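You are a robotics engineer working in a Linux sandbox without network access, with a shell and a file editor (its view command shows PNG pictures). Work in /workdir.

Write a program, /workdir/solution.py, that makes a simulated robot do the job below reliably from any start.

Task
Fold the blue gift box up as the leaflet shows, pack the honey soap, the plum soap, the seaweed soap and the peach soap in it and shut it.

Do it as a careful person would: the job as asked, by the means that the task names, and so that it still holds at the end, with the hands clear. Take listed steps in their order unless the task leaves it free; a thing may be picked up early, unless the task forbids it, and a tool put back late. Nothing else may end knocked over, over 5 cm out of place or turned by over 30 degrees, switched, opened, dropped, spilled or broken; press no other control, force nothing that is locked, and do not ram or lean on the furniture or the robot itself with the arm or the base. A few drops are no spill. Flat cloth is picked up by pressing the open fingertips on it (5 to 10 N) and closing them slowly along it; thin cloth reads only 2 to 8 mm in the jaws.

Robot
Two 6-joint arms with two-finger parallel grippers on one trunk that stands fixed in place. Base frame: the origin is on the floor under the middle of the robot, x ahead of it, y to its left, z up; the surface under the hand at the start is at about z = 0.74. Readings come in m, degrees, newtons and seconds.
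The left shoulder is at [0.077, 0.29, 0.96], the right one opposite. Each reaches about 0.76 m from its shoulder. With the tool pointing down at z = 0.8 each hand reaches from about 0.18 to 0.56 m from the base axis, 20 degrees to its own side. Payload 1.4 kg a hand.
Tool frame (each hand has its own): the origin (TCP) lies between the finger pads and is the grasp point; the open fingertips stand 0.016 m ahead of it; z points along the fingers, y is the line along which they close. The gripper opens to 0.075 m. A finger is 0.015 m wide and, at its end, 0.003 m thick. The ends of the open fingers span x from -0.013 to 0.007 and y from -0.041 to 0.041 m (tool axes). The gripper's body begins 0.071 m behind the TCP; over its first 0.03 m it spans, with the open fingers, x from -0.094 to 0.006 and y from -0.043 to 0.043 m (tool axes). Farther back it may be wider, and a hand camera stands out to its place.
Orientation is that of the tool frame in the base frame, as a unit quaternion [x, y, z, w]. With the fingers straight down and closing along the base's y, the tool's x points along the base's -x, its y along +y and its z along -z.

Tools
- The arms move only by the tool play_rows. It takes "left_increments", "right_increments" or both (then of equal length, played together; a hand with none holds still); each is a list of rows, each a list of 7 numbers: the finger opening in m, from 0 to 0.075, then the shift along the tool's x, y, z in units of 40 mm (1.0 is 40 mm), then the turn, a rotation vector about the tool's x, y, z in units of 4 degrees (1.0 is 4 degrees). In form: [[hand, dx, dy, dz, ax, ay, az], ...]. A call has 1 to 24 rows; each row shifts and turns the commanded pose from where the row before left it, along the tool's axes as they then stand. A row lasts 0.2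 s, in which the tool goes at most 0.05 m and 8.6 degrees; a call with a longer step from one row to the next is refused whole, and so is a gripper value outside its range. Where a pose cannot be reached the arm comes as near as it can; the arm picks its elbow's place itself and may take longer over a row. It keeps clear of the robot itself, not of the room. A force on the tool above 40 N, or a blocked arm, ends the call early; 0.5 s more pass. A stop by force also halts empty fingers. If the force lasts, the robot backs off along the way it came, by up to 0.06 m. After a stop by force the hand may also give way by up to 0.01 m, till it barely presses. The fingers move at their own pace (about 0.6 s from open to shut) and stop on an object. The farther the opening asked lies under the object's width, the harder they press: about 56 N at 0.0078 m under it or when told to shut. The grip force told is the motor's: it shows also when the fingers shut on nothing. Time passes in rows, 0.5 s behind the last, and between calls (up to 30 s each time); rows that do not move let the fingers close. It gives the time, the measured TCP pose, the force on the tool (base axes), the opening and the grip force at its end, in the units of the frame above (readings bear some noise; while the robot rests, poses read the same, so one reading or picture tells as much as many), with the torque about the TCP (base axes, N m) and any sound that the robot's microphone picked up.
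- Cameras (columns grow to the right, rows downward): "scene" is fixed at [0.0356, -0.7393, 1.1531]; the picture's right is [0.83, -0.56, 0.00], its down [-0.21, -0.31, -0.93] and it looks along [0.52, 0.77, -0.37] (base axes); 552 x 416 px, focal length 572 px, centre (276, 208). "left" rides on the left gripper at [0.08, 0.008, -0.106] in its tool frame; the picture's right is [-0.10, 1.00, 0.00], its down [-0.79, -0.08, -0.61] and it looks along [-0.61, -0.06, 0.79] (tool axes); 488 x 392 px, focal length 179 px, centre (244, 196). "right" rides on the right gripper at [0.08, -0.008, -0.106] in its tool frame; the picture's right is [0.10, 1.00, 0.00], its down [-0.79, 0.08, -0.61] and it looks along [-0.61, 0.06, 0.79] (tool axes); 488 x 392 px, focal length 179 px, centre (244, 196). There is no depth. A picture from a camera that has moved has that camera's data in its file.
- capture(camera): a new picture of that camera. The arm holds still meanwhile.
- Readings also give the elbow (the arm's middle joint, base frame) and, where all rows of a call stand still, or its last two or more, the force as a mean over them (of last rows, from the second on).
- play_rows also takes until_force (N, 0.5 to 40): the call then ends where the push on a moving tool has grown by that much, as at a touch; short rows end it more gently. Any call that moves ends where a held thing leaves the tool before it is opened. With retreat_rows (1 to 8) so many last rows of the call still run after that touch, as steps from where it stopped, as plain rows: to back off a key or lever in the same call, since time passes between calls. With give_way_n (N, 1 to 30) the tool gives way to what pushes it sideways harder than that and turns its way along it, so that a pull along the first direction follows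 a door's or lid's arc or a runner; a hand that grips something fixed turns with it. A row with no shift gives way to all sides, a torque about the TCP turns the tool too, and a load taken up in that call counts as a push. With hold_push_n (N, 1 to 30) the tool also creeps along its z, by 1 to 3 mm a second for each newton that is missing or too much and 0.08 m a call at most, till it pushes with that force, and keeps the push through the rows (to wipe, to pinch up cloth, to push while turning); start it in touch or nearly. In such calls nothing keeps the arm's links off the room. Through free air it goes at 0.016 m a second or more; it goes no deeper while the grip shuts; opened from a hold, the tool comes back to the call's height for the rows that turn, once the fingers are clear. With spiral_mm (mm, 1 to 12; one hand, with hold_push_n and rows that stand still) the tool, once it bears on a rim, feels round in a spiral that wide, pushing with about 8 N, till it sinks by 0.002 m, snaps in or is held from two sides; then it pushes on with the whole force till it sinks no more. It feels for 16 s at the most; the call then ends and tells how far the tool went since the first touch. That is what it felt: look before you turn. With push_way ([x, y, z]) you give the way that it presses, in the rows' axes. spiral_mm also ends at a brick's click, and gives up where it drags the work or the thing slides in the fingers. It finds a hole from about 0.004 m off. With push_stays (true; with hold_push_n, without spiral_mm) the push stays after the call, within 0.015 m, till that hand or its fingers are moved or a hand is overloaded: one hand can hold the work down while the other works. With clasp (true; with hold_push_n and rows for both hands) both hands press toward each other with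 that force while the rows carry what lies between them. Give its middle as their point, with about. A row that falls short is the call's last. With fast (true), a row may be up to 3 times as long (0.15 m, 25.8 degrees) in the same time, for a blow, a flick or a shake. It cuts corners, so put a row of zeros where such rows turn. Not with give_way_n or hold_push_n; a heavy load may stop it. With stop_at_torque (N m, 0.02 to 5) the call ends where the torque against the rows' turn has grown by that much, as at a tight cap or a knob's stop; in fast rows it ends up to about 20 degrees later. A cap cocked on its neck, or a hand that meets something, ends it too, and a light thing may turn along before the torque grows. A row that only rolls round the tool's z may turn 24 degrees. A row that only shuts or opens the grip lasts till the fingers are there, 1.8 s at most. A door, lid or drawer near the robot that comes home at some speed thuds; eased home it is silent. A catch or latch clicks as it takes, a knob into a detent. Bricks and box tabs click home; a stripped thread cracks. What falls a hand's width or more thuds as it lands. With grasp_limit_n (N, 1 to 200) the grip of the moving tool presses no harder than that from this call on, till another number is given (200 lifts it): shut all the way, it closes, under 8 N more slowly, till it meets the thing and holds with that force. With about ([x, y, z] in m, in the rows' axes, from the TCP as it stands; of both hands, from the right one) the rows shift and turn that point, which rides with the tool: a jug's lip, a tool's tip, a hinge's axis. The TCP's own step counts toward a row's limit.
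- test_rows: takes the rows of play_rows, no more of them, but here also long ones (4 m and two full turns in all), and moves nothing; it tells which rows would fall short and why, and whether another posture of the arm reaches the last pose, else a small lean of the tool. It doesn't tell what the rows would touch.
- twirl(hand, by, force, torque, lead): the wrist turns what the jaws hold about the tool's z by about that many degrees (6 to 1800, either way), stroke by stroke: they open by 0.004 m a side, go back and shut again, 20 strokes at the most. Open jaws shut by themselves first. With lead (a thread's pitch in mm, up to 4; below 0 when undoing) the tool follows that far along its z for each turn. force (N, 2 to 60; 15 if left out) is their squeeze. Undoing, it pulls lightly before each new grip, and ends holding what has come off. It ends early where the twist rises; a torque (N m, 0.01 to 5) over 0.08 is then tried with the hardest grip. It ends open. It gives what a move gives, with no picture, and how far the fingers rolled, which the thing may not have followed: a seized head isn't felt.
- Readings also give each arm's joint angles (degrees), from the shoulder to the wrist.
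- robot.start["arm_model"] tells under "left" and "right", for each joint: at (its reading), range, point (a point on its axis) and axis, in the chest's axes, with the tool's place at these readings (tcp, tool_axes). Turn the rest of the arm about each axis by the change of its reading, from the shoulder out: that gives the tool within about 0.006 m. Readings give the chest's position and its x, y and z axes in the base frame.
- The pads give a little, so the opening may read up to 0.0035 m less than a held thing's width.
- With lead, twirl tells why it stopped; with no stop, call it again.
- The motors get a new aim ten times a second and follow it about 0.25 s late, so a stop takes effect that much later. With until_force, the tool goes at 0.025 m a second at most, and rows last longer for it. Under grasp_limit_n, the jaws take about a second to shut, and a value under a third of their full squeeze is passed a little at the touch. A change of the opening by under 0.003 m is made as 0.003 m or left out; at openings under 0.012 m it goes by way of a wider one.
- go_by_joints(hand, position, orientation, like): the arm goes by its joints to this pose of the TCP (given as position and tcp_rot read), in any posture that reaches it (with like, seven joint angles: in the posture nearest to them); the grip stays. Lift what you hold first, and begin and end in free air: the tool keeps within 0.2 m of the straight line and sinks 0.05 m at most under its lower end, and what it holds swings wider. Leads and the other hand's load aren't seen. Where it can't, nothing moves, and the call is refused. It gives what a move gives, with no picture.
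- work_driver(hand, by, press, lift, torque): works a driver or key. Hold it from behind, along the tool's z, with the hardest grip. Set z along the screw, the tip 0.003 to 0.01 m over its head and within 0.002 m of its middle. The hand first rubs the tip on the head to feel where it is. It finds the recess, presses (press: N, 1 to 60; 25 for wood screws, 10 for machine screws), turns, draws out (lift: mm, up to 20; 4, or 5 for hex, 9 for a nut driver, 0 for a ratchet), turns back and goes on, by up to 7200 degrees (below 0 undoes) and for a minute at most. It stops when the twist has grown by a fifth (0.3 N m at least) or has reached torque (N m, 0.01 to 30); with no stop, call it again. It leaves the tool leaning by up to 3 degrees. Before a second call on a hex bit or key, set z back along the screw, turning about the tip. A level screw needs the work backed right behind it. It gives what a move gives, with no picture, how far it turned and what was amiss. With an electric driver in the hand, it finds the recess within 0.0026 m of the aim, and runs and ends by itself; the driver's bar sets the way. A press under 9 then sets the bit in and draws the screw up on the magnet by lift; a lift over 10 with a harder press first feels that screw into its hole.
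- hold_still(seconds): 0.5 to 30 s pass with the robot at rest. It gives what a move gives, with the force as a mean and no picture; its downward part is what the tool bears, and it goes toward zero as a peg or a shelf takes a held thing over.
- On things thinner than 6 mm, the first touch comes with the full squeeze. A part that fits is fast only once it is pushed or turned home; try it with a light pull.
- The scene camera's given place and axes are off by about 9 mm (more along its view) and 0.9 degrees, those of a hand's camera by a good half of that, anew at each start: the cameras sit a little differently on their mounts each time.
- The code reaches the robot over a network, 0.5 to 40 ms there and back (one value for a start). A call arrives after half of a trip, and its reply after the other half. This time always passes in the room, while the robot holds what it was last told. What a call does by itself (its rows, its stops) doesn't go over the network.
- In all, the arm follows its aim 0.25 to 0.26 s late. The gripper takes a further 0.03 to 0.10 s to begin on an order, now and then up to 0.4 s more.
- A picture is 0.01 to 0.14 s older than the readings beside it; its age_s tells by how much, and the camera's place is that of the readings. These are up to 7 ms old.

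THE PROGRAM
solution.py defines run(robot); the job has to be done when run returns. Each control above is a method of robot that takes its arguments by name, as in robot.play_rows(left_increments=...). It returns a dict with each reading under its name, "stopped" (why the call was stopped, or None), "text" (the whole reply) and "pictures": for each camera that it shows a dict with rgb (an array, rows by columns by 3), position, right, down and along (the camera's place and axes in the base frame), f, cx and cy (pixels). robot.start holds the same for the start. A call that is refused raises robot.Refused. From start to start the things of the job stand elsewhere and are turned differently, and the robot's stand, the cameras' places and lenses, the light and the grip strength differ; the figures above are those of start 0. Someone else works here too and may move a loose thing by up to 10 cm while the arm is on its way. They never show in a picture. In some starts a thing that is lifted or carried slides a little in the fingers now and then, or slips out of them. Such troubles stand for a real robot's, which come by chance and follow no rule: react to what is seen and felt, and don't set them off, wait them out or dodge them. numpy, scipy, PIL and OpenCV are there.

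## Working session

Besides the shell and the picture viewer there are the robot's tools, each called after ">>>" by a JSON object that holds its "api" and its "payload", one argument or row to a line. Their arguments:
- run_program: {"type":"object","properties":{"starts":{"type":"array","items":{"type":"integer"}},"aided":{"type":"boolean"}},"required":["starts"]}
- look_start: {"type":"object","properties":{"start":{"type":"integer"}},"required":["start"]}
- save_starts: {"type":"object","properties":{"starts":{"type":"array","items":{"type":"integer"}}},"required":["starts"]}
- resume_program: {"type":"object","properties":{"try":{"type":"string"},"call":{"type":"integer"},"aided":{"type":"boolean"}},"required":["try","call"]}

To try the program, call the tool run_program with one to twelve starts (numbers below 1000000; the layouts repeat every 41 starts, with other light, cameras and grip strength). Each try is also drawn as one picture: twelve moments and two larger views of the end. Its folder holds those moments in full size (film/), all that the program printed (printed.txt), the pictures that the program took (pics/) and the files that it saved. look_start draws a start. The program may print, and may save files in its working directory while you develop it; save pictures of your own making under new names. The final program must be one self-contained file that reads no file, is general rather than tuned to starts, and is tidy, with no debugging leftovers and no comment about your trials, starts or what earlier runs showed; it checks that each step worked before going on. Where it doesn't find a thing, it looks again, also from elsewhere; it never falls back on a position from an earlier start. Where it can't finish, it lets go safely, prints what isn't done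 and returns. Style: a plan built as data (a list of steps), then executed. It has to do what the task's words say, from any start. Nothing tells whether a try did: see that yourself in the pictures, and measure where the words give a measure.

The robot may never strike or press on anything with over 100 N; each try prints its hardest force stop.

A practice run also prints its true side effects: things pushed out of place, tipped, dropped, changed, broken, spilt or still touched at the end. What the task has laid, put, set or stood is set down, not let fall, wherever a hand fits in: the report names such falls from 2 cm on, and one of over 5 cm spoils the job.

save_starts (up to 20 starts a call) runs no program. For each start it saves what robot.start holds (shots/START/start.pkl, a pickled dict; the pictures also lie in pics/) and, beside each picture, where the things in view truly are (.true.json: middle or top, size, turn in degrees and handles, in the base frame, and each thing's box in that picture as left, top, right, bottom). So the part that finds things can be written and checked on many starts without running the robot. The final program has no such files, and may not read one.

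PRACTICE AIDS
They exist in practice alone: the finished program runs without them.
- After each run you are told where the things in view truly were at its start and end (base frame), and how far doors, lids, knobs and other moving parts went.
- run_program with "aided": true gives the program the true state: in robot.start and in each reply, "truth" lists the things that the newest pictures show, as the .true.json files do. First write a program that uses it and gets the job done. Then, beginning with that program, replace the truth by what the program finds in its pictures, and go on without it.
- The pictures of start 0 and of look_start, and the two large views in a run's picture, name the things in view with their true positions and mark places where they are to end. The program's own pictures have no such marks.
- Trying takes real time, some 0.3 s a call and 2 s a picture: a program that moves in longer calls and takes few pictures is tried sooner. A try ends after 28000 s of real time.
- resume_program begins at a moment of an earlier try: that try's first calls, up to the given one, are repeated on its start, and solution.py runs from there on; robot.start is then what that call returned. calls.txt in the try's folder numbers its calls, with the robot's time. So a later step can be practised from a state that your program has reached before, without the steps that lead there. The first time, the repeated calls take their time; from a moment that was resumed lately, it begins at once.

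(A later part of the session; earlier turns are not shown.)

```bash
cd /workdir && cat dev/core.py dev/model.py; cat dev/devtail.py dev/mk.py dev/F dev/S dev/L
```

```text
import math
import re
from collections import namedtuple

import cv2
import numpy as np
from scipy.spatial.transform import Rotation


def vec(*a):
    return np.array(a, float)


def rot(axis, deg):
    x, y, z = np.asarray(axis, float) / np.linalg.norm(axis)
    k = np.array([[0, -z, y], [z, 0, -x], [-y, x, 0]])
    return np.eye(3) + sin(deg) * k + (1 - cos(deg)) * k @ k


def sin(deg):
    return math.sin(math.radians(deg))


def cos(deg):
    return math.cos(math.radians(deg))


def rx(deg):
    return rot((1, 0, 0), deg)


def ry(deg):
    return rot((0, 1, 0), deg)


def rz(deg):
    return rot((0, 0, 1), deg)


def rotvec(R):
    return Rotation.from_matrix(R).as_rotvec()


def turned(v):
    return Rotation.from_rotvec(v).as_matrix()


def angle_between(A, B):
    return np.degrees(np.linalg.norm(rotvec(A.T @ B)))


def wrap(deg):
    return (deg + 180) % 360 - 180


BOARD, TABLE = 0.749, 0.74
HANDS = ('left', 'right')
SIDE = {'left': 1, 'right': -1}
OTHER = {'left': 'right', 'right': 'left'}
DOWN = np.diag([-1.0, 1.0, -1.0])
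TIP = vec(0.002, 0, 0.016)
BULK = np.array([(-0.094, 0.047, -0.071), (-0.094, -0.047, -0.071), (0.1, 0.02, -0.1), (0.1, -0.02, -0.1)])
STAND = vec(0.17, 0, 0.885)
JOINTS = [0, 1, 3, 4, 5, 6]
JOINT_STIFFNESS = vec(80, 80, 80, 11, 10, 10)


class Trouble(Exception):
    """A move or a step did not go as planned."""


class Arm:
    """Kinematics of one arm."""

    def __init__(self, model, chest, chest_axes):
        self.at = np.array(model['at'])[JOINTS]
        self.range = np.array(model['range'])[JOINTS]
        self.point = np.array(model['point'])[JOINTS] @ chest_axes + chest
        self.axis = np.array(model['axis'])[JOINTS] @ chest_axes
        self.axis /= np.linalg.norm(self.axis, axis=1)[:, None]
        self.tcp = np.array(model['tcp']) @ chest_axes + chest
        self.axes = Rotation.from_matrix((np.array(model['tool_axes']) @ chest_axes).T).as_matrix()
        self.errors = np.zeros(7)

    def error_shares(self, q):
        """How the arm's errors (six joint offsets and the shoulder's sag) add to each joint's reading."""
        points = self.forward(q)[2]
        return np.c_[np.eye(6), np.eye(6)[1] * (np.linalg.norm((points[4] - points[1])[:2]) - 0.28)]

    def error(self, q):
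        return self.error_shares(q) @ self.errors

    def forward(self, q):
        R, t, points, axes = np.eye(3), np.zeros(3), [], []
        for point, axis, angle in zip(self.point, self.axis, q - self.at):
            points.append(R @ point + t)
            axes.append(R @ axis)
            turn = rot(axis, angle)
            t = t + R @ (point - turn @ point)
            R = R @ turn
        return R @ self.tcp + t, R @ self.axes, np.array(points), np.array(axes)

    def limits(self):
        return self.range[:, 0] + self.errors[:6], self.range[:, 1] + self.errors[:6]

    def inverse(self, p, R, q):
        for _ in range(60):
            at, axes_at, points, axes = self.forward(q)
            error = np.r_[p - at, 0.2 * rotvec(R @ axes_at.T)]
            if np.linalg.norm(error) < 5e-5:
                break
            J = np.r_[np.cross(axes, at - points).T, 0.2 * axes.T]
            step = np.degrees(np.linalg.solve(J.T @ J + 1e-4 * np.eye(6), J.T @ error))
            q = np.clip(q + step * min(1, 15 / abs(step).max()), *self.limits())
        return q, np.linalg.norm(error)


class Way:
    """A waypoint: the tool's point `at` goes to p, turned as R, with that opening, pushing with `push`."""

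    def __init__(self, p, R, grip=0.0, at=TIP, push=(0, 0, 0)):
        self.p, self.R, self.grip = np.array(p, float), R, grip
        self.at, self.push = np.array(at, float), np.array(push, float)

    def but(self, shift=(0, 0, 0), **changes):
        return Way(**{**vars(self), 'p': self.p + shift, **changes})

    def toward(self, end, part):
        p = self.p + self.R @ (end.at - self.at)
        return Way(p + part * (end.p - p), self.R @ turned(part * rotvec(self.R.T @ end.R)),
                   end.grip, end.at, self.push + part * (end.push - self.push))

    def gentle(self, end, part):
        """How much of the way one row may cover, so that the fingers come down slowly on the box and the board."""
        start, here, last = (self.toward(end, f).height() for f in (0, part, 1))
        return np.interp(here, (0.02, 0.04, 0.085, 0.13), (0.005, 0.011, 0.012, 0.04)) / max(start - last, 1e-6)

    def height(self):
        tips = [TIP + (0, side * self.grip / 2, 0) - self.at for side in (-1, 1)]
        return min((self.p + self.R @ tip)[2] for tip in tips) - BOARD


class Rig:
    """Moves both hands through waypoints and keeps track of what they were told."""

    def __init__(self, robot):
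        self.robot, self.last = robot, robot.start
        chest, axes = np.array(self.last['chest position']), np.array(self.last['chest axes'])
        self.arm = {h: Arm(self.last['arm_model'][h], chest, axes) for h in HANDS}
        self.told, self.wanted, self.way, self.q = {}, {}, {}, {}
        self.working, self.clicks, self.jolts = HANDS, 0, 0
        for hand in HANDS:
            self.sync(hand, min(0.075, self.opening(hand)))

    def reading(self, hand):
        return np.array(self.last[hand + '_position']), Rotation.from_quat(self.last[hand + '_tcp_rot']).as_matrix()

    def joints(self, hand):
        return np.array(self.last[hand + '_joint angles'])[JOINTS]

    def pose(self, hand):
        """The tool's place and axes, then the joints' points and axes, with the arm's errors made up for."""
        arm, q = self.arm[hand], self.joints(hand)
        return arm.forward(q + arm.error(q))

    def opening(self, hand):
        return self.last[hand + '_grip_width']

    def point(self, hand):
        p, R = self.pose(hand)[:2]
        return p + R @ self.way[hand].at

    def measured(self, hand, grip):
        p, R = self.pose(hand)[:2]
        return Way(p + R @ TIP, R, grip)

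    def sync(self, hand, grip):
        self.told[hand], self.q[hand], self.way[hand] = self.reading(hand), self.joints(hand), self.measured(hand, grip)
        self.wanted[hand] = *self.told[hand], self.way[hand]

    def margin(self, hand, ways):
        """What the arm has to spare at these waypoints: degrees in the joints, millimetres to the robot's own stand."""
        arm, q, spare = self.arm[hand], self.arm[hand].at, 90
        for way in ways:
            q, error = arm.inverse(way.p - way.R @ way.at, way.R, q)
            low, high = arm.limits()
            p, R, joints, _ = arm.forward(q)
            body = np.r_[p + BULK @ R.T, joints[3:] - (0.045, 0, 0.045)]
            spare = min(spare, -1000 * error if error > 1e-3 else np.minimum(q - low, high - q).min(),
                        1000 * (body - STAND)[:, ::2].max(1).min())
        return spare

    def aim(self, hand, way):
        """The place and axes to ask for, so that the soft joints push as the waypoint says, and that waypoint."""
        arm = self.arm[hand]
        q, error = arm.inverse(way.p - way.R @ way.at, way.R, self.q[hand])
        if error > 1e-3:
            raise Trouble('the %s hand cannot reach %s' % (hand, way.p.round(3)))
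        self.q[hand] = q
        points, axes = arm.forward(q)[2:]
        return (*arm.forward(q - arm.error(q) + np.degrees(np.cross(axes, way.p - points) @ way.push / JOINT_STIFFNESS))[:2], way)

    def divide(self, now, ways, step=0.03, turn=8, newton=3.0):
        """The aims, row by row, from now through lists of waypoints. step, turn and newton limit the change per row."""
        aims = []
        for k in range(max(map(len, ways.values()))):
            ends = {h: w[min(k, len(w) - 1)] for h, w in ways.items()}
            count = 1
            for h, end in ends.items():
                start = now[h].toward(end, 0)
                count = max(count, np.linalg.norm(end.p - start.p) / step, angle_between(start.R, end.R) / turn,
                            np.linalg.norm(end.push - start.push) / newton)
            count, done = math.ceil(count - 1e-6), 0.0
            while done < 1 - 1e-6:
                done = min(1.0, done + min(1 / count, *(now[h].gentle(end, done) for h, end in ends.items())))
                aims.append({h: self.aim(h, now[h].toward(end, done)) for h, end in ends.items()})
            now = ends
        return aims

    def move(self, ways, squeeze=None, **limits):
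        """Takes the hands through their waypoints, side by side. squeeze limits their grip from now on."""
        ways = {h: w if isinstance(w, list) else [w] for h, w in ways.items()}
        aims, options = self.divide(self.way, ways, **limits), {'grasp_limit_n': squeeze} if squeeze else {}
        self.way, self.working, self.jolts = {**self.way, **{h: w[-1] for h, w in ways.items()}}, tuple(ways), 0
        self.wanted.update(aims[-1])
        while aims:
            aims, options = self.play(aims, options), {}

    def play(self, aims, options):
        """Plays one call's worth of rows toward these aims and returns the aims that are left."""
        rows, reached, before = {h: [] for h in aims[0]}, [0], dict(self.told)
        while reached[-1] < len(aims) and len(reached) <= 24:
            aim = aims[reached[-1]]
            parts = math.ceil(max(max(1, np.linalg.norm(p - self.told[h][0]) / 0.048, angle_between(self.told[h][1], R) / 8.4)
                                  for h, (p, R, _) in aim.items()))
            for h, (p, R, way) in aim.items():
                at, axes = self.told[h]
                shift, spin = (p - at) / parts, rotvec(axes.T @ R) / parts
                rows[h].append([float(way.grip), *(axes.T @ shift / 0.04), *(np.degrees(spin) / 4)])
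                self.told[h] = at + shift, axes @ turned(spin)
            reached.append(reached[-1] + (parts == 1))
        try:
            self.last = self.robot.play_rows(**{h + '_increments': r for h, r in rows.items()}, **options)
        except self.robot.Refused as refusal:
            self.told, self.way = before, {h: self.measured(h, self.way[h].grip) for h in HANDS}
            raise Trouble('a move was refused: %s' % refusal)
        self.clicks += self.last['text'].count('click')
        stop = self.last['stopped'] or ('out of reach' if 'out of reach' in self.last['text'] else '')
        if not stop:
            return aims[reached[-1]:]
        row = re.search(r'row (\d+)', stop)
        played = min(reached[int(row.group(1)) if row else -1], len(aims) - 1)
        return self.take_up(stop, [{**self.wanted, **aim} for aim in aims[played:]])

    def take_up(self, stop, aims):
        """Card that leaves the fingers, or a jolt under a firm push, stops the hands for nothing: then they go on."""
        self.told = {h: self.reading(h) for h in HANDS}
        if 'held thing' in stop:
            return aims
        ways = {h: way for h, (_, _, way) in aims[0].items()}
        self.jolts += 1
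        if 'force' in stop and self.jolts <= 3 and any(np.linalg.norm(way.push) > 10 for way in ways.values()):
            return self.divide({h: self.measured(h, ways[h].grip) for h in HANDS}, {h: [ways[h]] for h in HANDS}, 0.005, 2, 2.0) + aims
        for hand in HANDS:
            self.sync(hand, ways[hand].grip)
        raise Trouble('a move ended early: ' + stop)

# The box. Its frame: origin under the middle of the base, x toward the lid, y along the creases of the long walls.
CARD = 0.002
DEPTH, WIDTH, WALL = 0.056, 0.096, 0.06
MIRROR = np.diag([1.0, -1.0, 1.0])
EAR = [(0.057, 0.0935), (0.057, 0.142), (0.062, 0.147), (0.098, 0.147), (0.114, 0.116), (0.115, 0.0935)]


def both_sides(half):
    return half + [(x, -y) for x, y in reversed(half)]


def make_panels():
    """name: (parent, a point of its crease, the way from the crease into the panel, outline), all as the blank lies flat."""
    panels = {
        'base': (None, (0, 0), (1, 0), both_sides([(-0.056, 0.096), (0.056, 0.096)])),
        'front': ('base', (-0.056, 0), (-1, 0), both_sides([(-0.1156, 0.0935), (-0.056, 0.0935)])),
        'back': ('base', (0.056, 0), (1, 0), both_sides([(0.056, 0.0935), (0.116, 0.0935)])),
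        'lid': ('back', (0.116, 0), (1, 0), both_sides([(0.116, 0.0878), (0.2257, 0.0878)])),
        'tuck': ('lid', (0.2257, 0), (1, 0), both_sides([(0.2257, 0.0805), (0.259, 0.0805), (0.273, 0.0745), (0.279, 0.0605)])),
    }
    for side, s in SIDE.items():
        for name, parent, y, outline in (
                ('outer', 'base', 0.096, [(-0.056, 0.096), (-0.056, 0.156), (0.056, 0.156), (0.056, 0.096)]),
                ('top', side + ' outer', 0.156, [(-0.056, 0.156), (-0.056, 0.1606), (0.056, 0.1606), (0.056, 0.156)]),
                ('inner', side + ' top', 0.1606, [(-0.053, 0.1606), (-0.053, 0.2195), (0.053, 0.2195), (0.053, 0.1606)]),
                ('front ear', 'front', 0.0935, [(-x, y) for x, y in EAR]),
                ('back ear', 'back', 0.0935, EAR),
                ('wing', 'lid', 0.0878, [(0.117, 0.0878), (0.122, 0.101), (0.13, 0.114), (0.145, 0.129), (0.165, 0.141), (0.2, 0.141), (0.2235, 0.0878)])):
            panels[side + ' ' + name] = (parent, (0, s * y), (0, s), [(a, s * b) for a, b in outline])
    return panels


PANELS = make_panels()


def panel_frames(folds):
    """Where each panel stands in the box's frame, as (R, t), with the creases folded by these angles."""
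    frames = {}
    for name, (parent, crease, outward, _) in PANELS.items():
        if parent is None:
            frames[name] = np.eye(3), np.zeros(3)
            continue
        R, t = frames[parent]
        point, turn = vec(*crease, CARD / 2), rot((outward[1], -outward[0], 0), folds.get(name, 0))
        frames[name] = R @ turn, t + R @ (point - turn @ point)
    return frames



# ---------------------------------------------------------------- development only
import builtins, zlib, pickle, base64, traceback, sys, time
np.set_printoptions(precision=4, suppress=True, linewidth=200)
_LOG = open('log.txt', 'w')
def print(*a, **k): builtins.print(*a, file=_LOG, flush=True)
def fold_name(k): return k.replace(' wall top', ' top').replace(' wall', '').replace('lid wing', 'wing').replace('lid tuck', 'tuck').replace('tuck flap', 'tuck')
def short(k): return {'back': 'B', 'front': 'F', 'lid': 'L', 'tuck': 'T'}.get(k) or ''.join(w[0] for w in k.split())
class Proxy:
    def __init__(s, r, n): s._r = r; s.n = n; s.start = r.start; s.Refused = r.Refused; s.T = {}; s.note(r.start)
    def note(s, rep):
        for t in rep.get('truth', []) or []: s.T[fold_name(t['name'].replace('blue gift ', '').replace('box ', ''))] = {**t, 'n': s.n}
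        for l in rep['text'].split('\n'):
            if not l.startswith(('t:', 'left_', 'right_', 'chest', 'taken', 'left joints allow', 'right joints allow', 'every row', 'stops so far')): print('   NOTE', s.n, l[:150])
    def __getattr__(s, k):
        def call(**a):
            rep = getattr(s._r, k)(**a); s.n += 1; s.note(rep); return rep
        return call
def truth_folds(r, fresh=3): return {k: t['now'] for k, t in r.T.items() if 'now' in t and t['n'] > r.n - fresh}
def plain(o):
    if isinstance(o, Way): return ('Way', plain(vars(o)))
    if isinstance(o, dict): return {k: plain(v) for k, v in o.items()}
    if isinstance(o, np.ndarray): return ('arr', o.tolist())
    if isinstance(o, (list, tuple)): return (type(o).__name__, [plain(v) for v in o])
    if isinstance(o, np.generic): return o.item()
    return o
def unplain(o):
    if isinstance(o, dict): return {k: unplain(v) for k, v in o.items()}
    if isinstance(o, tuple): return Way(**unplain(o[1])) if o[0] == 'Way' else np.array(o[1]) if o[0] == 'arr' else {'list': list, 'tuple': tuple}[o[0]](unplain(v) for v in o[1])
    return o
def push_of(self, hand):
    """The force of the tool, from how far its joints trail their aim."""
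    arm, q = self.arm[hand], self.joints(hand)
    a, A, points, axes = arm.forward(q)
    (p, R), (told_p, told_R) = self.reading(hand), self.told[hand]
    lag = np.radians(arm.inverse(a + told_p - p, told_R @ R.T @ A, q)[0] - q)
    weight = vec(1, 1, 1, 4, 4, 4)
    levers = np.cross(axes, a + A @ self.way[hand].at - points)
    return np.linalg.lstsq(levers * weight[:, None], weight * JOINT_STIFFNESS * lag, rcond=None)[0]
def caller():
    f = sys._getframe(2)
    while f.f_code.co_name in ('move', 'arc', 'clicked', '<genexpr>', 'pinch', 'logged_move', 'logged_look'): f = f.f_back
    return '%s:%d' % (f.f_code.co_name, f.f_lineno)
def readings(rep): return {a: b for a, b in rep.items() if a not in ('pictures', 'truth', 'arm_model', 'text')}
def instrument(job, r):
    rig, move, look, view = job.rig, job.rig.move, job.look, job.view; rec = dict(views={}, looks=[], model=r.start['arm_model'])
    def save(): pickle.dump(plain(rec), open('looks.pkl', 'wb'))
    def logged_move(ways, **k):
        n = max(len(w) if isinstance(w, list) else 1 for w in ways.values())
        if job.k in WATCH and SPLIT and n > 1 and not all(isinstance(w, list) and w[0] is w[-1] for w in ways.values()):
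            for i in range(n): logged_move({h: w[min(i, len(w) - 1)] if isinstance(w, list) else w for h, w in ways.items()}, **k)
            return
        try: move(ways, **k)
        finally:
            who, seen = caller(), ''
            if job.k in WATCH and r.T:
                old = rec.get('old', {}); cams = (CAM or 'scene').split(','); [r.capture(camera=c) for c in cams]; b = r.T['box']
                seen = ' '.join('%s=%.1f' % (short(a), v) for a, v in truth_folds(r, len(cams)).items() if abs(v - old.get(a, 0)) > 0.7) + ' box %s %s %s' % (b['centre'][:2], b['yaw'] + 90, b['tilt'] or ''); rec['old'] = {**old, **{a: v for a, v in truth_folds(r, len(cams)).items() if abs(v - old.get(a, 0)) > 0.7}}
            print('  m#%d' % r.n, who, *['%s %s e%s F%s g%.1f/%.1f' % (h[0], (job.local(rig.way[h].p) * 1000).round().astype(int), ((rig.point(h) - rig.way[h].p) * 1000).round().astype(int), push_of(rig, h).round().astype(int), rig.opening(h) * 1000, rig.last[h + '_gripper_force']) for h in ways], seen)
    def logged_view(camera):
        v = view(camera); pic = rig.last['pictures'][camera]; cv2.imwrite('v%d.png' % r.n, pic['rgb'][..., ::-1], [cv2.IMWRITE_PNG_COMPRESSION, 1])
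        rec['views'][r.n] = dict(camera=camera, last=readings(rig.last), pic={k: x for k, x in pic.items() if k != 'rgb'}, errors=dict(job.sight.errors), T=dict(r.T), k=job.k); return v
    def logged_look(folds=(), **k):
        S = job.sight; before = S.box.copy(); t0 = time.process_time(); views = None
        try: views = look(folds, **k); return views
        finally:
            T = truth_folds(r); rec['looks'].append(dict(n=r.n, k=job.k, who=caller(), before=before, after=S.box.copy(), folds=dict(folds), options=k, truth=T, box=r.T.get('box'))); save()
            bad = {a: v for a, v in T.items() if a in FOLDS and abs(S[a] - v) > 5}; e = ''
            if r.T:
                b = r.T['box']; d = S.box[:3] - (*b['centre'][:2], b['yaw'] + 90); d[2] = wrap(d[2]); e = '%s%s' % ((d * (1000, 1000, 1)).round(1), ' TILT %s' % b['tilt'] if b['tilt'] else '')
            c = S.support(views).sum(1) if views else (1, 0)
            print('  L#%d t%.0f' % (r.n, rig.last['t']), caller(), '(%.0f %.0f %.1f)' % (*S.box[:2] * 1000, wrap(S.box[2])), e, 'q%.2f/%d' % (c[1] / max(c[0], 1), c[0]), *['%s=%.0f' % (short(a), S[a]) for a in dict(folds)], *['!%s %.0f/%.0f' % (short(a), S[a], v) for a, v in bad.items()])
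            if HELP:
                for a, v in bad.items():
                    if abs(S[a] - v) > 9: S[a] = v
    rig.move, job.look, job.view = logged_move, logged_look, logged_view
    return save
def run(robot):
    st = min(map(unplain, pickle.loads(zlib.decompress(base64.b64decode(STATE)))), key=lambda st: abs(st['last']['t'] - robot.start['t']) + 100 * sum(np.linalg.norm(vec(*st['last'][h + '_position']) - robot.start[h + '_position']) for h in HANDS)) if STATE else None
    r = Proxy(robot, st['n'] if st else 0)
    if st: r.start = {**st['last'], 'arm_model': st['model'], 'pictures': {}}; r.T = st['T']
    job = Job(r); g = job.rig; states = {}; first = 0
    if st:
        g.told, g.way, g.q = st['rig']; g.wanted = {h: (*g.told[h], g.way[h]) for h in HANDS}; vars(job).update(st['job']); vars(job.sight).update(st['sight']); first = st['k'] if FIRST is None else FIRST
        for h in HANDS: g.arm[h].errors = job.sight.errors[h][6:]
    save = instrument(job, r)
    class Stop(BaseException): pass
    skipping = [first > 0]
    def wrapped(k, action, again=False):
        def call(job, *args):
            if skipping[0] and k < first: return
            skipping[0] = False; job.k = k
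            if not again and k not in states:
                states[k] = plain(dict(n=r.n, k=k, last={**readings(g.last), 'text': ''}, model=r.start['arm_model'], T=r.T, rig=(g.told, g.way, g.q), sight=vars(job.sight), job={a: b for a, b in vars(job).items() if a not in ('rig', 'sight', 'look', 'view')}))
                pickle.dump(states, open('states.pkl', 'wb')); save()
            if k >= STOP: raise Stop
            print('STEP', k, '+' * again + action.__name__, *args, '#%d' % r.n)
            try: action(job, *args)
            except Exception as e:
                print('FAILED', repr(e), ''.join(traceback.format_exc().splitlines(True)[1:-1]) if not isinstance(e, Trouble) else [(f.name, f.lineno) for f in traceback.extract_tb(e.__traceback__)[1:-1]][:2])
                if not isinstance(e, Trouble): raise Stop
                if r.T or not RETRY:
                    for c in CAMERAS: job.view(c)
                    print('  END #%d' % r.n, ' '.join('%s=%.0f' % (short(a), v) for a, v in truth_folds(r).items() if abs(v) > 1), r.T and [r.T['box'][a] for a in ('centre', 'yaw', 'tilt')]); save()
                if RETRY: raise
                raise Stop
            if k in FORCE: FORCE.remove(k); raise Trouble('forced')
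            if action is survey: print('  far %.3f' % job.far, *[job.sight.errors[h][6:].round(1) for h in HANDS])
            if action is pack and r.T:
                t, b = r.T[args[0] + ' soap'], r.T['box']; print('  soap', ((vec(*t['centre']) - vec(*b['centre'][:2], BOARD)) @ rz(b['yaw'] + 90) * 1000).round(), wrap(2 * (t['yaw'] - b['yaw'] - 90)) / 2, t['tilt'])
        return call
    k = 0
    try:
        for step in PLAN:
            dev = Step(step.name, [(wrapped(k + i, a[0]), *a[1:]) for i, a in enumerate(step.actions)], [(wrapped(k, a[0], True), *a[1:]) for a in step.again]); k += len(step.actions)
            if not carry_out(job, dev): print('GAVE UP', step.name); break
        else: print('DONE all t%.0f #%d' % (g.last['t'], r.n))
    except Stop: print('DONE', job.k, 't%.0f' % g.last['t'])
    save()
"""mk.py [try step] [stop=N] [first=N] [watch=a,b|a-b] [help=0]: builds the development solution.py"""
import sys, glob, pickle, base64, os, zlib
a = [x for x in sys.argv[1:] if '=' not in x]; kw = dict(x.split('=') for x in sys.argv[1:] if '=' in x)
sts = []
for name, k in zip(a[::2], a[1::2]):
    for d in ([sorted(glob.glob('/workdir/runs/*'))[-1]] if name == 'last' else sorted(glob.glob('/workdir/runs/%s' % name) or glob.glob('/workdir/runs/%s*' % name))):
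        st = pickle.load(open(d + '/states.pkl', 'rb')).get(int(k))
        if st: sts.append(st); print('resume', os.path.basename(d), 'call', st['n'])
state = base64.b64encode(zlib.compress(pickle.dumps(sts))).decode() if sts else ''
parts = kw.get('parts', 'core,model,vision,steps').split(',')
watch = [k for w in kw.get('watch', '').split(',') if w for k in range(int(w.split('-')[0]), int(w.split('-')[-1]) + 1)]
src = ''.join(open('/workdir/dev/%s.py' % p).read() for p in parts + ['devtail']) + '\nSTATE = %r\nSTOP = %s\nFIRST = %s\nWATCH = %s\nHELP = %s\nSPLIT = %s\nCAM = %r\n' % (state, kw.get('stop', 99), kw.get('first'), watch, kw.get('help', 0), kw.get('split', 0), kw.get('cam'))
src += 'RETRY = %s\nFORCE = [%s]\n' % (kw.get('retry', 1), kw.get('force', ''))
compile(src, 's', 'exec'); open('/workdir/solution.py', 'w').write(src)
#!/bin/bash
cd /workdir; cat dev/core.py dev/model.py dev/vision.py dev/steps.py > solution.py; python -m py_compile solution.py && wc -l solution.py
#!/usr/bin/env python
"""S run: one compact line of key results per try, then its anomalies"""
import sys,glob,re
for d in sorted(glob.glob('/workdir/runs/%s*'%sys.argv[1])):
    L=open(d+'/log.txt').read().split('\n'); out=[]; odd=[]; k=0
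    for l in L:
        if l.startswith('STEP'): k=int(l.split()[1]); out.append([k,0,''])
        elif l.startswith('  L#'):
            out[-1][1]+=1; t=l.split(' q')[1].split(' !'); out[-1][2]=','.join(t[0].split()[1:]).replace('=','')
            for b in t[1:]:
                n,v=b.split()[0],b.split()[1].split('/')
                if abs(float(v[0])-float(v[1]))>9: odd.append('%d:%s'%(k,b.replace(' ','')))
            if float(t[0][:4])<.72: odd.append('%d:q%s'%(k,t[0][:4]))
            if 'TILT' in l: odd.append('%d:TILT%s'%(k,l.split('TILT ')[1].split()[0]))
        elif 'stops so far' in l or "'forced'" in l: pass
        elif 'leant on' in l: odd.append('%d:leant'%k)
        elif 'passed its limit' in l: odd.append('%d:STOP'%k)
        elif 'NOTE' in l and 'click' not in l and 'held thing' not in l: odd.append('%d:%s'%(k,l.strip()[5:90]))
        elif 'NOTE' in l and 'click' in l: out[-1][2]+='c'*l.count('click')
        elif l.startswith('  soap'): out[-1][2]=re.sub(r'\s+',',',l[7:].replace('.]',']').replace('. ',' ').replace('[ ','['))
        elif l.startswith(('FAILED','DONE','  END','GAVE','While')): odd.append('\n    %d:%s'%(k,l.strip()[:230]))
    print('==',d.split('/')[-1],' '.join('%d%s:%s'%(k,'x%d'%n if n>1 else '',v) for k,n,v in out if (v or n>1)))
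    print('   ',' '.join(dict.fromkeys(odd)))
#!/bin/bash
# L run [pattern to drop]: the log without the moves; L run a b: all lines of steps a..b
for d in /workdir/runs/$1*; do echo "== $(basename $d)"
if [ -z "$2" ]; then grep -v '^  m#' $d/log.txt | grep -v 'stops so far' | cut -c1-170
else awk -v a=$2 -v b=${3:-$2} '/^STEP/{k=$2} k>=a&&k<=b' $d/log.txt | grep -v 'stops so far' | cut -c1-190; fi; done
```

```bash
cd /workdir && grep -h 'click' runs/09*/log.txt | sed 's/NOTE [0-9]*//' | sort | uniq -c | sort -rn | head; grep -h 'hold_front:\|hold_ear:' runs/097*/log.txt | awk '{print $2,$NF}' | sort | awk '{a[$1]=a[$1]" "$2} END{for(k in a) print k,substr(a[k],1,160)}'; grep -h 'fold_ear:' runs/097*start3/log.txt | cut -c1-150 | head -8; grep -h 'press:' runs/097*start3/log.txt | awk '{print $NF}' | tr '\n' ' '; cat dev/vision.py
```

```text
     39     heard: click, click
hold_front:1230  g1.3/31.7 g1.4/26.8 g1.4/27.5 g1.4/27.5 g1.4/27.7 g1.4/28.2 g1.4/28.5 g1.4/29.7 g1.4/32.0 g1.4/32.1 g1.5/16.1 g1.5/17.3 g1.5/18.4 g1.5/21.4 g1.5/30.5 g1.5/33.0
t434  lbe=89
hold_front:1231  g1.3/31.6 g1.4/26.3 g1.4/26.8 g1.4/27.0 g1.4/27.4 g1.4/28.7 g1.4/30.0 g1.4/31.5 g1.4/31.9 g1.5/16.1 g1.5/17.5 g1.5/20.9 g1.5/30.7 g1.5/32.3 g1.6/17.0 g1.6/17.3
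t471  lbe=89
t454  lbe=89
t445  lbe=94
t455  lbe=92
hold_ear:1291  g34.9/0.0 g34.9/0.0 g34.9/0.1 g35.0/0.0 g35.0/0.0 g35.0/0.1 g35.0/0.1 g35.0/0.1 g35.0/0.1 g35.1/0.0
t456  -5/1
hold_ear:1292  g34.9/0.0 g34.9/0.0 g34.9/0.1 g35.0/0.0 g35.0/0.0 g35.0/0.0 g35.0/0.0 g35.0/0.1 g35.0/0.2 g35.1/0.1
t484  lbe=91
t439  lbe=89
hold_ear:1293  g1.0/51.5 g1.0/51.8 g1.0/52.6 g1.0/57.0 g1.0/58.4 g1.1/49.2 g1.1/51.2 g1.1/57.8 g1.1/57.9 g1.2/50.8
hold_front:1228  g34.9/0.0 g34.9/0.0 g34.9/0.0 g34.9/0.1 g34.9/0.1 g34.9/0.1 g34.9/0.1 g35.0/0.0 g35.0/0.0 g35.0/0.0 g35.0/0.1 g35.0/0.1 g35.0/0.1 g35.0/0.1 g35.0/0.1 g35.0/0.1
hold_ear:1294  g1.0/52.9 g1.1/58.5 g1.2/51.8 g1.3/49.9 g1.3/57.1 g1.3/58.1 g1.3/58.4 g1.4/50.7 g1.4/50.7 g1.4/51.3
t410  lbe=94
hold_front:1229  g34.9/0.0 g34.9/0.0 g34.9/0.0 g34.9/0.1 g34.9/0.1 g34.9/0.1 g34.9/0.2 g35.0/0.0 g35.0/0.0 g35.0/0.0 g35.0/0.0 g35.0/0.0 g35.0/0.1 g35.0/0.1 g35.0/0.1 g35.0/0.1
t478  lbe=90
  m#240 fold_ear:1262 r [-106 -125   33] e[-1  2  0] F[ 0 -1  1] g0.0/42.1 
  m#241 fold_ear:1267 r [-37 -68  31] e[-5  0 -1] F[0 1 0] g0.0/42.1 l [-66  54  43] e[ 3 -1  2] F[ 2  0 -8] g1.4/32.7 
  m#242 fold_ear:1268 r [-59 -58  26] e[8 0 2] F[-2  1  0] g0.0/41.9 
  m#243 fold_ear:1269 r [ -28 -103   33] e[-5  3 -2] F[ 0 -1  2] g0.0/41.9 
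  m#245 fold_ear:1272 l [-56  54  44] e[ 1 -1 -1] F[-1  1 -7] g1.4/31.9 
  L#249 t378 fold_ear:1274 (388 1 -0.3) [-2.4 -4.8 -0.3] q0.87/909 F=89 L=-15 rfe=94
  m#250 fold_ear:1262 r [  86 -125   16] e[-2  2  0] F[0 0 0] g0.0/42.2 
  m#251 fold_ear:1267 r [ 53 -68  36] e[-3  2  0] F[1 0 0] g0.0/41.9 
g0.0/38.5 g0.0/38.5 g0.0/0.1 g0.0/0.0 g0.0/38.4 g0.0/38.8 g0.0/38.1 g0.0/38.7 g0.0/38.1 g0.0/38.4 g0.0/38.8 g0.0/38.6 
# Seeing: the box's edges are matched with those in the pictures.
NAMES = list(PANELS)
FOLDS = NAMES[1:]
CAMERAS = HANDS + ('scene',)
CUBE = np.array([(x, y, z) for x in (-1, 1) for y in (-1, 1) for z in (-1, 1)], float)
BALL = np.r_[CUBE * 0.65, np.eye(3) * 1.1, -np.eye(3) * 1.1]
BLUE = 0.19


def hangs_on(name, fold):
    return name is not None and (name == fold or hangs_on(PANELS[name][0], fold))


def panel_sides():
    """Each panel as half planes, and points along its sides with their outward way and their panel's number."""
    planes, points, ways, owners = np.zeros((len(NAMES), 8, 3)), [], [], []
    for k, name in enumerate(NAMES):
        outline = np.array(PANELS[name][3])
        for i, (a, b) in enumerate(zip(outline, np.roll(outline, -1, 0))):
            way = (b - a)[::-1] * (1, -1) / np.linalg.norm(b - a)
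            way *= np.sign(way @ (a - outline.mean(0)))
            planes[k, i] = *way, -way @ a
            count = max(1, round(np.linalg.norm(b - a) / 0.006))
            points += [(*(a + (b - a) * (j + 0.5) / count), 0) for j in range(count)]
            ways += [(*way, 0)] * count
            owners += [k] * count
    return planes, np.array(points), np.array(ways), np.array(owners)


PLANES, EDGE_POINTS, EDGE_WAYS, EDGE_OWNERS = panel_sides()
HANGS = np.array([[hangs_on(name, fold) for fold in FOLDS] for name in NAMES])


def sure_panels(unsure):
    """Which panels hang on none of these folds."""
    return ~(HANGS & [fold in unsure for fold in FOLDS]).any(1)


def spin_about(points, axes):
    """The motions (shift at the origin, turn) of one degree about these axes."""
    return np.radians(np.c_[np.cross(points, axes), axes])


def free_motions(point, axes):
    return np.r_[np.c_[axes.T, np.zeros((3, 3))], spin_about(np.tile(point, (3, 1)), axes.T)]


def block(low, high):
    return (vec(*low) + high) / 2 + CUBE * (vec(*high) - low) / 2


def arm_hulls(rig, hand, own):
    """Convex bodies that cover an arm, each as points. Its own camera does not see itself."""
    p, R, joints, _ = rig.pose(hand)
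    half = rig.opening(hand) / 2
    finger = np.r_[block((-0.006, half - 0.003, 0.01), (0.011, half + 0.007, 0.02)),
                   block((-0.09, half - 0.003, -0.075), (0.011, half + 0.031, -0.062))]
    parts = [finger, finger @ MIRROR, block((-0.098, -0.07, -0.135), (0.012, 0.07, -0.068))]
    parts += [] if own else [block((0, -0.028, -0.138), (0.105, 0.028, -0.082))]
    links = [np.r_[a + r * BALL, b + r * BALL] for a, b, r in zip(joints, joints[1:], (0.06, 0.06, 0.05, 0.048, 0.04))]
    return [p + part @ R.T for part in parts] + links


def colour_cast(rgb):
    """A camera's tint, from the brightest of a picture's nearly grey pixels."""
    pixels = rgb[::3, ::3].reshape(-1, 3).astype(float)
    pixels = pixels[(np.ptp(pixels, axis=1) < 0.3 * pixels.max(1)) & (pixels.max(1) < 250)]
    white = pixels[pixels.sum(1) >= np.percentile(pixels.sum(1), 85)].mean(0)
    return white / white.mean()


class View:
    """One picture, with how its camera stood and what the arms hide in it."""

    def __init__(self, rig, camera, picture, cast):
        self.camera, self.arm = camera, rig.arm.get(camera)
        self.f, self.centre = picture['f'], vec(picture['cx'], picture['cy']) - 0.5
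        p = np.array(picture['position'])
        R = Rotation.from_matrix(np.array([picture[k] for k in ('right', 'down', 'along')]).T).as_matrix()
        if self.arm:
            self.q = rig.joints(camera)
            self.shares = self.arm.error_shares(self.q)
            tool, axes = self.arm.forward(self.q)[:2]
            p, R = axes.T @ (p - tool), axes.T @ R
        self.mount = p, R
        self.rgb = cv2.GaussianBlur((picture['rgb'] / cast).astype(np.float32), (0, 0), 0.6)
        red, _, blue = np.moveaxis(self.rgb, 2, 0)
        self.layers = np.dstack([(blue - red) / (blue + red + 20), np.log(self.rgb.mean(2) + 10), np.ones_like(red)])
        self.hulls = [hull for hand in HANDS for hull in arm_hulls(rig, hand, hand == camera)]

    def place(self, errors, play=np.zeros(6)):
        """Sets where the camera stands, and how each of its errors (mount, then arm) and its play move it."""
        p, R = self.mount
        p, R = p + R @ errors[:3], R @ turned(np.radians(errors[3:6]))
        arm = np.zeros((7, 6))
        if self.arm:
            tool, axes, points, joint_axes = self.arm.forward(self.q + self.shares @ errors[6:])
            p, R, arm = tool + axes @ p, axes @ R, self.shares.T @ spin_about(points, joint_axes)
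        pivot, turn = p + R[:, 2] * (0.14 if self.arm else 0.9), turned(np.radians(play[3:]))
        self.p, self.R = pivot + play[:3] + turn @ (p - pivot), turn @ R
        self.motions = np.r_[free_motions(self.p, self.R), arm, free_motions(pivot, np.eye(3))]

    def project(self, points):
        seen = (points - self.p) @ self.R
        return self.centre + self.f * seen[..., :2] / np.maximum(seen[..., 2:], 1e-3)

    def rays(self, pixels):
        return np.insert((pixels - self.centre) / self.f, 2, 1, axis=-1) @ self.R.T

    def cover(self, hulls):
        """The pixels that these convex bodies take."""
        mask = np.zeros(self.rgb.shape[:2], np.uint8)
        for hull in hulls:
            depth = (hull - self.p) @ self.R[:, 2] - 0.01
            near, far, ahead = hull[depth <= 0, None], hull[depth > 0], depth[depth > 0]
            cuts = far + (near - far) * (ahead / (ahead - depth[depth <= 0, None]))[..., None]
            if len(far):
                pixels = self.project(np.r_[far, cuts.reshape(-1, 3)])
                cv2.fillConvexPoly(mask, cv2.convexHull(pixels.round().astype(np.int32)), 1)
        return mask > 0

    def mask_arms(self):
        """Rules out what the arms hide. Of the rest, what is blue or enclosed by blue makes the silhouette."""
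        free = self.layers[..., 2] = ~self.cover(self.hulls)
        blue = cv2.medianBlur((free & (self.layers[..., 0] > BLUE)).astype(np.uint8), 5)
        blue = cv2.morphologyEx(blue, cv2.MORPH_CLOSE, np.ones((11, 11)))
        self.silhouette = free & (cv2.fillPoly(blue, cv2.findContours(blue, cv2.RETR_EXTERNAL, cv2.CHAIN_APPROX_SIMPLE)[0], 1) > 0)

    def sample(self, pixels, layers=None):
        return cv2.remap(self.layers if layers is None else layers, pixels.astype(np.float32), None, cv2.INTER_LINEAR)

    def ground(self):
        """Blueness, light and whether it is in sight, for each cell of the board's level."""
        return np.moveaxis(self.sample(self.project(GROUND)), 2, 0)

    def edges(self, frames, reach):
        """The box's edge points that should show: their number, place, pixel and outward normal, whether they stand
        against the background, and how much of an edge the picture has along each normal."""
        Rs, ts = frames
        eye = np.einsum('kij,ki->kj', Rs, self.p - ts)
        face = CARD * (eye[:, 2] > CARD / 2)
        R = Rs[EDGE_OWNERS]
        points = np.einsum('nij,nj->ni', R, EDGE_POINTS) + ts[EDGE_OWNERS] + R[:, :, 2] * face[EDGE_OWNERS, None]
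        way = np.einsum('nij,nj->ni', R, EDGE_WAYS)
        pixels = self.project(points)
        normal = (self.project(points + 1e-4 * np.cross(R[:, :, 2], way)) - pixels)[:, ::-1] * (1, -1)
        normal *= np.sign(((self.project(points + 1e-4 * way) - pixels) * normal).sum(1))[:, None]
        normal /= np.linalg.norm(normal, axis=1)[:, None] + 1e-12
        ids = np.flatnonzero(((points - self.p) @ self.R[:, 2] > 0.03) & (self.sample(pixels[None])[0, :, 2] > 0.99))
        rays = self.rays(np.r_[pixels[ids] - 3 * normal[ids], pixels[ids] + 3 * normal[ids]]) @ Rs
        depth = (face - eye[:, 2])[:, None] / (rays[..., 2] + 1e-12)
        hits = np.insert(eye[:, None, :2] + depth[..., None] * rays[..., :2], 2, 1, axis=2)
        depth[(depth < 0) | ((hits @ PLANES.transpose(0, 2, 1)).max(2) > 0)] = np.inf
        inner, outer = np.where(np.isinf(depth.min(0)), -1, depth.argmin(0)).reshape(2, -1)
        flush = (abs((Rs[inner, :, 2] * Rs[outer, :, 2]).sum(1)) > 0.9) & (outer >= 0)
        flush &= abs(((points[ids] - ts[outer]) * Rs[outer, :, 2]).sum(1) - face[outer]) < 0.002
        keep = (inner == EDGE_OWNERS[ids]) & ~flush
        ids, clear = ids[keep], outer[keep, None] < 0
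        lines = pixels[ids, None] + normal[ids, None] * np.arange(-reach - 3, reach + 4)[:, None]
        blue, light, free = np.moveaxis(self.sample(lines) if len(ids) else np.zeros((0, 2 * reach + 7, 3)), 2, 0)
        within, beyond = blue[:, :-6], blue[:, 6:]
        strength = np.where(clear, (blue[:, 2:-4] - blue[:, 4:-2]) / 0.12 * (within - beyond > 0.1) * (beyond < BLUE),
                            abs(light[:, 2:-4] - light[:, 4:-2]) / 0.12 * (beyond > BLUE))
        strength *= (within > BLUE) & (free[:, :-6] > 0.99) & (free[:, 6:] > 0.99)
        keep = (free[:, reach] > 0.99) & (free[:, reach + 6] > 0.99)
        ids = ids[keep]
        return ids, points[ids], pixels[ids], normal[ids], clear[keep, 0], strength[keep]


class Sight:
    """What is known of the box (x, y, yaw, then its folds) and of the cameras' and arms' errors."""
    ERRORS = {'left': vec(0.002, 0.002, 0.007, 0.4, 0.4, 0.4, 0.7, 1.2, 1.8, 3, 1.2, 2, 2.5),
              'scene': vec(0.006, 0.006, 0.012, 0.7, 0.7, 0.7, *[1e-6] * 7)}
    ERRORS['right'] = ERRORS['left']
    PLAY = {'left': np.repeat((0.0012, 0.3), 3), 'right': np.repeat((0.0012, 0.3), 3), 'scene': np.repeat((0.001, 0.05), 3)}

    def __init__(self):
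        self.box = np.zeros(3 + len(FOLDS))
        self.errors, self.casts = {camera: np.zeros(13) for camera in CAMERAS}, {}

    def __getitem__(self, fold):
        return self.box[3 + FOLDS.index(fold)]

    def __setitem__(self, fold, angle):
        self.box[3 + FOLDS.index(fold)] = angle

    def pose(self):
        return vec(*self.box[:2], BOARD), rz(self.box[2])

    def frames(self):
        origin, axes = self.pose()
        Rs, ts = map(np.array, zip(*panel_frames(dict(zip(FOLDS, self.box[3:]))).values()))
        return axes @ Rs, origin + ts @ axes.T

    def motions(self, frames):
        creases = np.array([R @ (*PANELS[n][1], CARD / 2) + t for n, R, t in zip(NAMES, *frames)])
        axes = np.array([R @ (PANELS[n][2][1], -PANELS[n][2][0], 0) for n, R in zip(NAMES, frames[0])])
        return np.r_[free_motions(self.pose()[0], np.eye(3))[[0, 1, 5]], spin_about(creases[1:], axes[1:])]

    def fit(self, views, doubt, reaches, calibrate=False):
        """Moves the box, within its doubt, till its edges lie on the pictures'. Tells what doubt is left."""
        size = len(self.box)
        blocks = {camera: size + 13 * k + np.arange(13) for k, camera in enumerate(CAMERAS)}
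        plays = size + 39 + np.arange(6 * len(views)).reshape(-1, 6)
        x = np.concatenate([self.box, *(self.errors[c] for c in CAMERAS), np.zeros(plays.size)])
        expected = x.copy()
        expected[size:] *= not calibrate
        spread = np.concatenate([doubt, *(self.ERRORS[c] * (1 if calibrate else 1e-3) for c in CAMERAS),
                                 *(self.PLAY[view.camera] for view in views)])
        for reach in reaches:
            frames = self.frames()
            rows, misses, motions = [], [], self.motions(frames)
            for view, play in zip(views, plays):
                view.place(x[blocks[view.camera]], x[play])
                ids, points, pixels, normal, clear, strength = view.edges(frames, reach)
                score = np.minimum(strength, 1.5) * (1 - 0.5 * abs(np.linspace(-1, 1, 2 * reach + 1)))
                near = abs(np.arange(2 * reach + 1) - score.argmax(1)[:, None]) <= 2
                weight = np.maximum(strength, 0) ** 3 * near + 1e-12
                miss = weight @ np.arange(-reach, reach + 1) / weight.sum(1)
                found = (score.max(1) > 0.35) & (clear | (reach < 8))
                depth = (points - view.p) @ view.R[:, 2]
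                slope = np.c_[view.f * normal, -(normal * (pixels - view.centre)).sum(1)] @ view.R.T / depth[:, None]
                wrench = np.c_[slope, np.cross(points, slope)]
                row = np.zeros((len(ids), len(x)))
                row[:, :size] = wrench @ motions.T
                row[:, 3:size] *= HANGS[EDGE_OWNERS[ids]]
                row[:, np.r_[blocks[view.camera], play]] = -wrench @ view.motions.T
                noise = np.hypot(np.where(clear, 1.0, 2.0), 0.0008 * view.f / depth)
                rows.append((row / noise[:, None])[found])
                misses.append(np.c_[miss / noise, miss][found])
            rows, misses, step = np.concatenate(rows) * spread, np.concatenate(misses), np.zeros(len(x))
            for scale in (1, 0.5, 0.3, 0.3):
                left = (misses[:, 0] - rows @ step) * misses[:, 1] / (misses[:, 0] + 1e-12)
                weighted = rows.T / (1 + (left / (scale * reach)) ** 2) ** 2 * min(1, 4 / reach) ** 2
                stiffness = weighted @ rows + np.eye(len(x))
                step = np.linalg.solve(stiffness, weighted @ misses[:, 0] + (expected - x) / spread)
            x += step * spread
            self.box, self.errors = x[:size].copy(), {c: x[blocks[c]] for c in CAMERAS}
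        for view, play in zip(views, plays):
            view.place(x[blocks[view.camera]], x[play])
        return (spread * np.sqrt(np.diag(np.linalg.inv(stiffness))))[:size]

    def support(self, views):
        """For each panel: how many of its edge points should show, how many do, and how many lie off the silhouette."""
        frames, counts = self.frames(), np.zeros((3, len(NAMES)))
        for view in views:
            ids, _, pixels, normal, _, strength = view.edges(frames, 2)
            column, row = (pixels - 3 * normal).round().astype(int).T
            for count, values in zip(counts, (np.ones(len(ids)), np.clip(strength.max(1), 0, 1), ~view.silhouette[row, column])):
                count += np.bincount(EDGE_OWNERS[ids], values, len(NAMES))
        return counts

    def left_over(self, views):
        """How much of the silhouettes the box does not cover, in square centimetres."""
        panels = [t + np.array(panel[3]) @ R[:, :2].T for panel, R, t in zip(PANELS.values(), *self.frames())]
        return sum(np.count_nonzero(view.silhouette & ~view.cover(panels)) * (100 * np.linalg.norm(self.pose()[0] - view.p) / view.f) ** 2
                   for view in views)

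    def agreement(self, views, unsure=()):
        return vec(-0.4, 1, -0.6) @ self.support(views) @ sure_panels(unsure) - 0.2 * self.left_over(views)

    def search(self, views, unsure):
        """Sets the box to the place nearby where most of it falls on blue."""
        (Rs, ts), origin = self.frames(), self.pose()[0]
        sure = sure_panels(unsure)[EDGE_OWNERS]
        points = (np.einsum('nij,nj->ni', Rs[EDGE_OWNERS], EDGE_POINTS - 0.004 * EDGE_WAYS) + ts[EDGE_OWNERS])[sure][::4] - origin
        shifts = np.array([(x, y, 0) for x in range(-14, 15) for y in range(-14, 15)]) * 0.01
        votes = {view: (view.silhouette - np.float32(0.7)) * view.layers[..., 2] for view in views}

        def best_shift(turn):
            score = sum(view.sample(view.project(origin + shifts[:, None] + points @ rz(turn).T), votes[view]).sum(1) for view in views)
            return score.max() - 0.03 * abs(turn), *shifts[score.argmax(), :2], turn

        self.box[:3] += max(map(best_shift, range(-60, 61, 5)))[1:]

    def scan(self, views, ranges, unsure=()):
        """Sets folds, one by one, to the angle in their range that agrees best with the pictures."""
        def trial(angle):
            self[fold] = angle
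            return self.agreement(views, unsure)

        for fold, limits in ranges.items():
            unsure = set(unsure) - {fold}
            self[fold] = max(sorted([self[fold], *range(*limits, 3)], key=lambda a: abs(a - self[fold])), key=trial)


CELL = 0.004
GROUND = np.dstack(np.meshgrid(np.arange(0.1, 0.85, CELL), np.arange(-0.65, 0.65, CELL), BOARD, indexing='ij'))
OUTLINE = np.array([(x, y, 0) for panel in PANELS.values() for x, y in panel[3]])


def draw_blank(cells, corner, origin, yaw):
    """Marks the flat blank in a map of cells that begins at that corner."""
    for panel in PANELS.values():
        outline = (np.array(panel[3]) @ rz(yaw)[:2, :2].T + origin[:2] - corner[:2]) / CELL
        cv2.fillPoly(cells, [outline[:, ::-1].round().astype(np.int32)], 1)
    return cells


def find_blank(views):
    """Where the flat blank lies, roughly, by the blue on the board's level: x, y, yaw."""
    blue, seen = 0, 0.5
    for view in views:
        blueness, _, free = view.ground()
        blue, seen = blue + np.where(blueness > BLUE, 1, -1) * free, seen + free
    evidence = np.pad(blue / seen, 75).astype(np.float32)

    def best_place(yaw):
        shape = draw_blank(np.zeros((151, 151), np.float32), vec(0, 0), vec(75, 75) * CELL, yaw)
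        score = cv2.matchTemplate(evidence, 2 * shape - cv2.dilate(shape, np.ones((11, 11))), cv2.TM_CCORR)
        return score.max(), *GROUND[np.unravel_index(score.argmax(), score.shape)][:2], yaw

    return max(map(best_place, range(-180, 180, 3)))[1:]


def board_end(view, middle):
    """How far ahead the dark board reaches, behind that point on it; 0 if the picture does not tell."""
    blueness, light, free = view.ground()
    ahead, aside = np.moveaxis(GROUND - middle, 2, 0)[:2]
    bare = (free > 0.99) & (blueness < BLUE) & (abs(aside) < 0.3)
    if not (bare & (abs(ahead) < 0.15)).any():
        return 0
    bright = bare & (ahead > 0) & (light > np.median(light[bare & (abs(ahead) < 0.15)]) + 0.3)
    rows = np.flatnonzero(bright.sum(1) > 0.3 * bare.sum(1) + 8)
    return GROUND[rows[0], 0, 0] if len(rows) else 0


# The soaps: hue, its spread and the least saturation of the wrapping at either side of the white band.
SOAPS = {'honey': (48, 14, 0.36), 'plum': (272, 22, 0.2), 'seaweed': (106, 24, 0.22), 'peach': (0, 18, 0.15)}
SOAP_SIZE = vec(0.054, 0.036)
SOAP_PARTS = [block((a, -0.018, -0.009), (b, 0.018, 0.009)) for a, b in ((-0.027, -0.01), (-0.01, 0.01), (0.01, 0.027))]


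class SoapFinder:
    """Lays a soap's shape over the pixels of its colour."""

    def __init__(self, views, name):
        hue, spread, least = SOAPS[name]
        self.views, self.evidence = views, []
        for view in views:
            h, s, v = np.moveaxis(cv2.cvtColor(view.rgb, cv2.COLOR_RGB2HSV), 2, 0)
            self.evidence.append(np.where((abs(wrap(h - hue)) < spread) & (s > least) & (v > 25), 1, -1) * view.layers[..., 2])

    def match(self, centre, axes):
        """The pixels that agree with a soap there less those that do not, and the count of both."""
        total = np.zeros(2)
        for view, evidence in zip(self.views, self.evidence):
            if (centre - view.p) @ view.R[:, 2] < 0.05:
                continue
            shape, eye = np.zeros(evidence.shape, np.uint8), (view.p - centre) @ axes[:, 0]
            for k in np.argsort([-abs(eye - x) for x in (-0.02, 0, 0.02)]):
                corners = (view.project(centre + SOAP_PARTS[k] @ axes.T) * 8).round().astype(np.int32)
                cv2.fillConvexPoly(shape, cv2.convexHull(corners), int(k != 1), shift=3)
            covered = evidence[shape.view(bool)]
            total += covered.sum(), abs(covered).sum()
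        return total

    def refine(self, pose, x, steps):
        """Climbs from x to where pose(x) matches best. Tells the match, its quality and that x."""
        best = self.match(*pose(x))
        for scale in (1, 0.5, 0.25, 0.12):
            for _ in range(8):
                trials = [x + scale * step for step in np.r_[np.diag(steps), -np.diag(steps)] if step.any()]
                matches = np.array([self.match(*pose(trial)) for trial in trials])
                if matches[:, 0].max() <= best[0]:
                    break
                x, best = trials[matches[:, 0].argmax()], matches[matches[:, 0].argmax()]
        return best[0], best[0] / (best[1] + 20), x

    @staticmethod
    def flat(x):
        return vec(*x[:2], x[3] + 0.009), rz(x[2])

    def settle(self, x):
        return self.refine(self.flat, x, (0.004, 0.004, 10, 0))

    def stands_out(self, x):
        """Whether the colour ends near that place, as a soap's does."""
        around = [self.flat(x)[0] + CUBE * (0.055, 0.055, 0.015)]
        votes = np.concatenate([evidence[view.cover(around)] for view, evidence in zip(self.views, self.evidence)])
        return votes.sum() < -0.5 * abs(votes).sum()

    def lying(self, floor):
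        """Where the soap lies on that level (x, y, yaw, level), or None."""
        guesses = [vec(x + 0.018 * cos(a), y + 0.018 * sin(a), a, floor)
                   for x, y in self.patches(floor + 0.012) for a in range(0, 360, 30)]
        guesses = sorted(filter(self.stands_out, guesses), key=lambda x: -self.match(*self.flat(x))[0])
        _, quality, x = max(map(self.settle, guesses[:3]), key=lambda fit: fit[0], default=(0, 0, None))
        return x if quality > 0.2 else None

    def patches(self, z):
        """Where the largest patches of the soap's colour would be at that height."""
        for view, evidence in zip(self.views, self.evidence):
            _, _, sizes, middles = cv2.connectedComponentsWithStats((evidence > 0).astype(np.uint8))
            for k in np.argsort(-sizes[1:, cv2.CC_STAT_AREA])[:6] + 1:
                ray = view.rays(middles[k])
                x, y, _ = view.p + ray * (z - view.p[2]) / min(ray[2], -1e-3)
                if sizes[k, cv2.CC_STAT_AREA] > 15 and 0.15 < x < 0.78 and abs(y) < 0.65:
                    yield x, y
```

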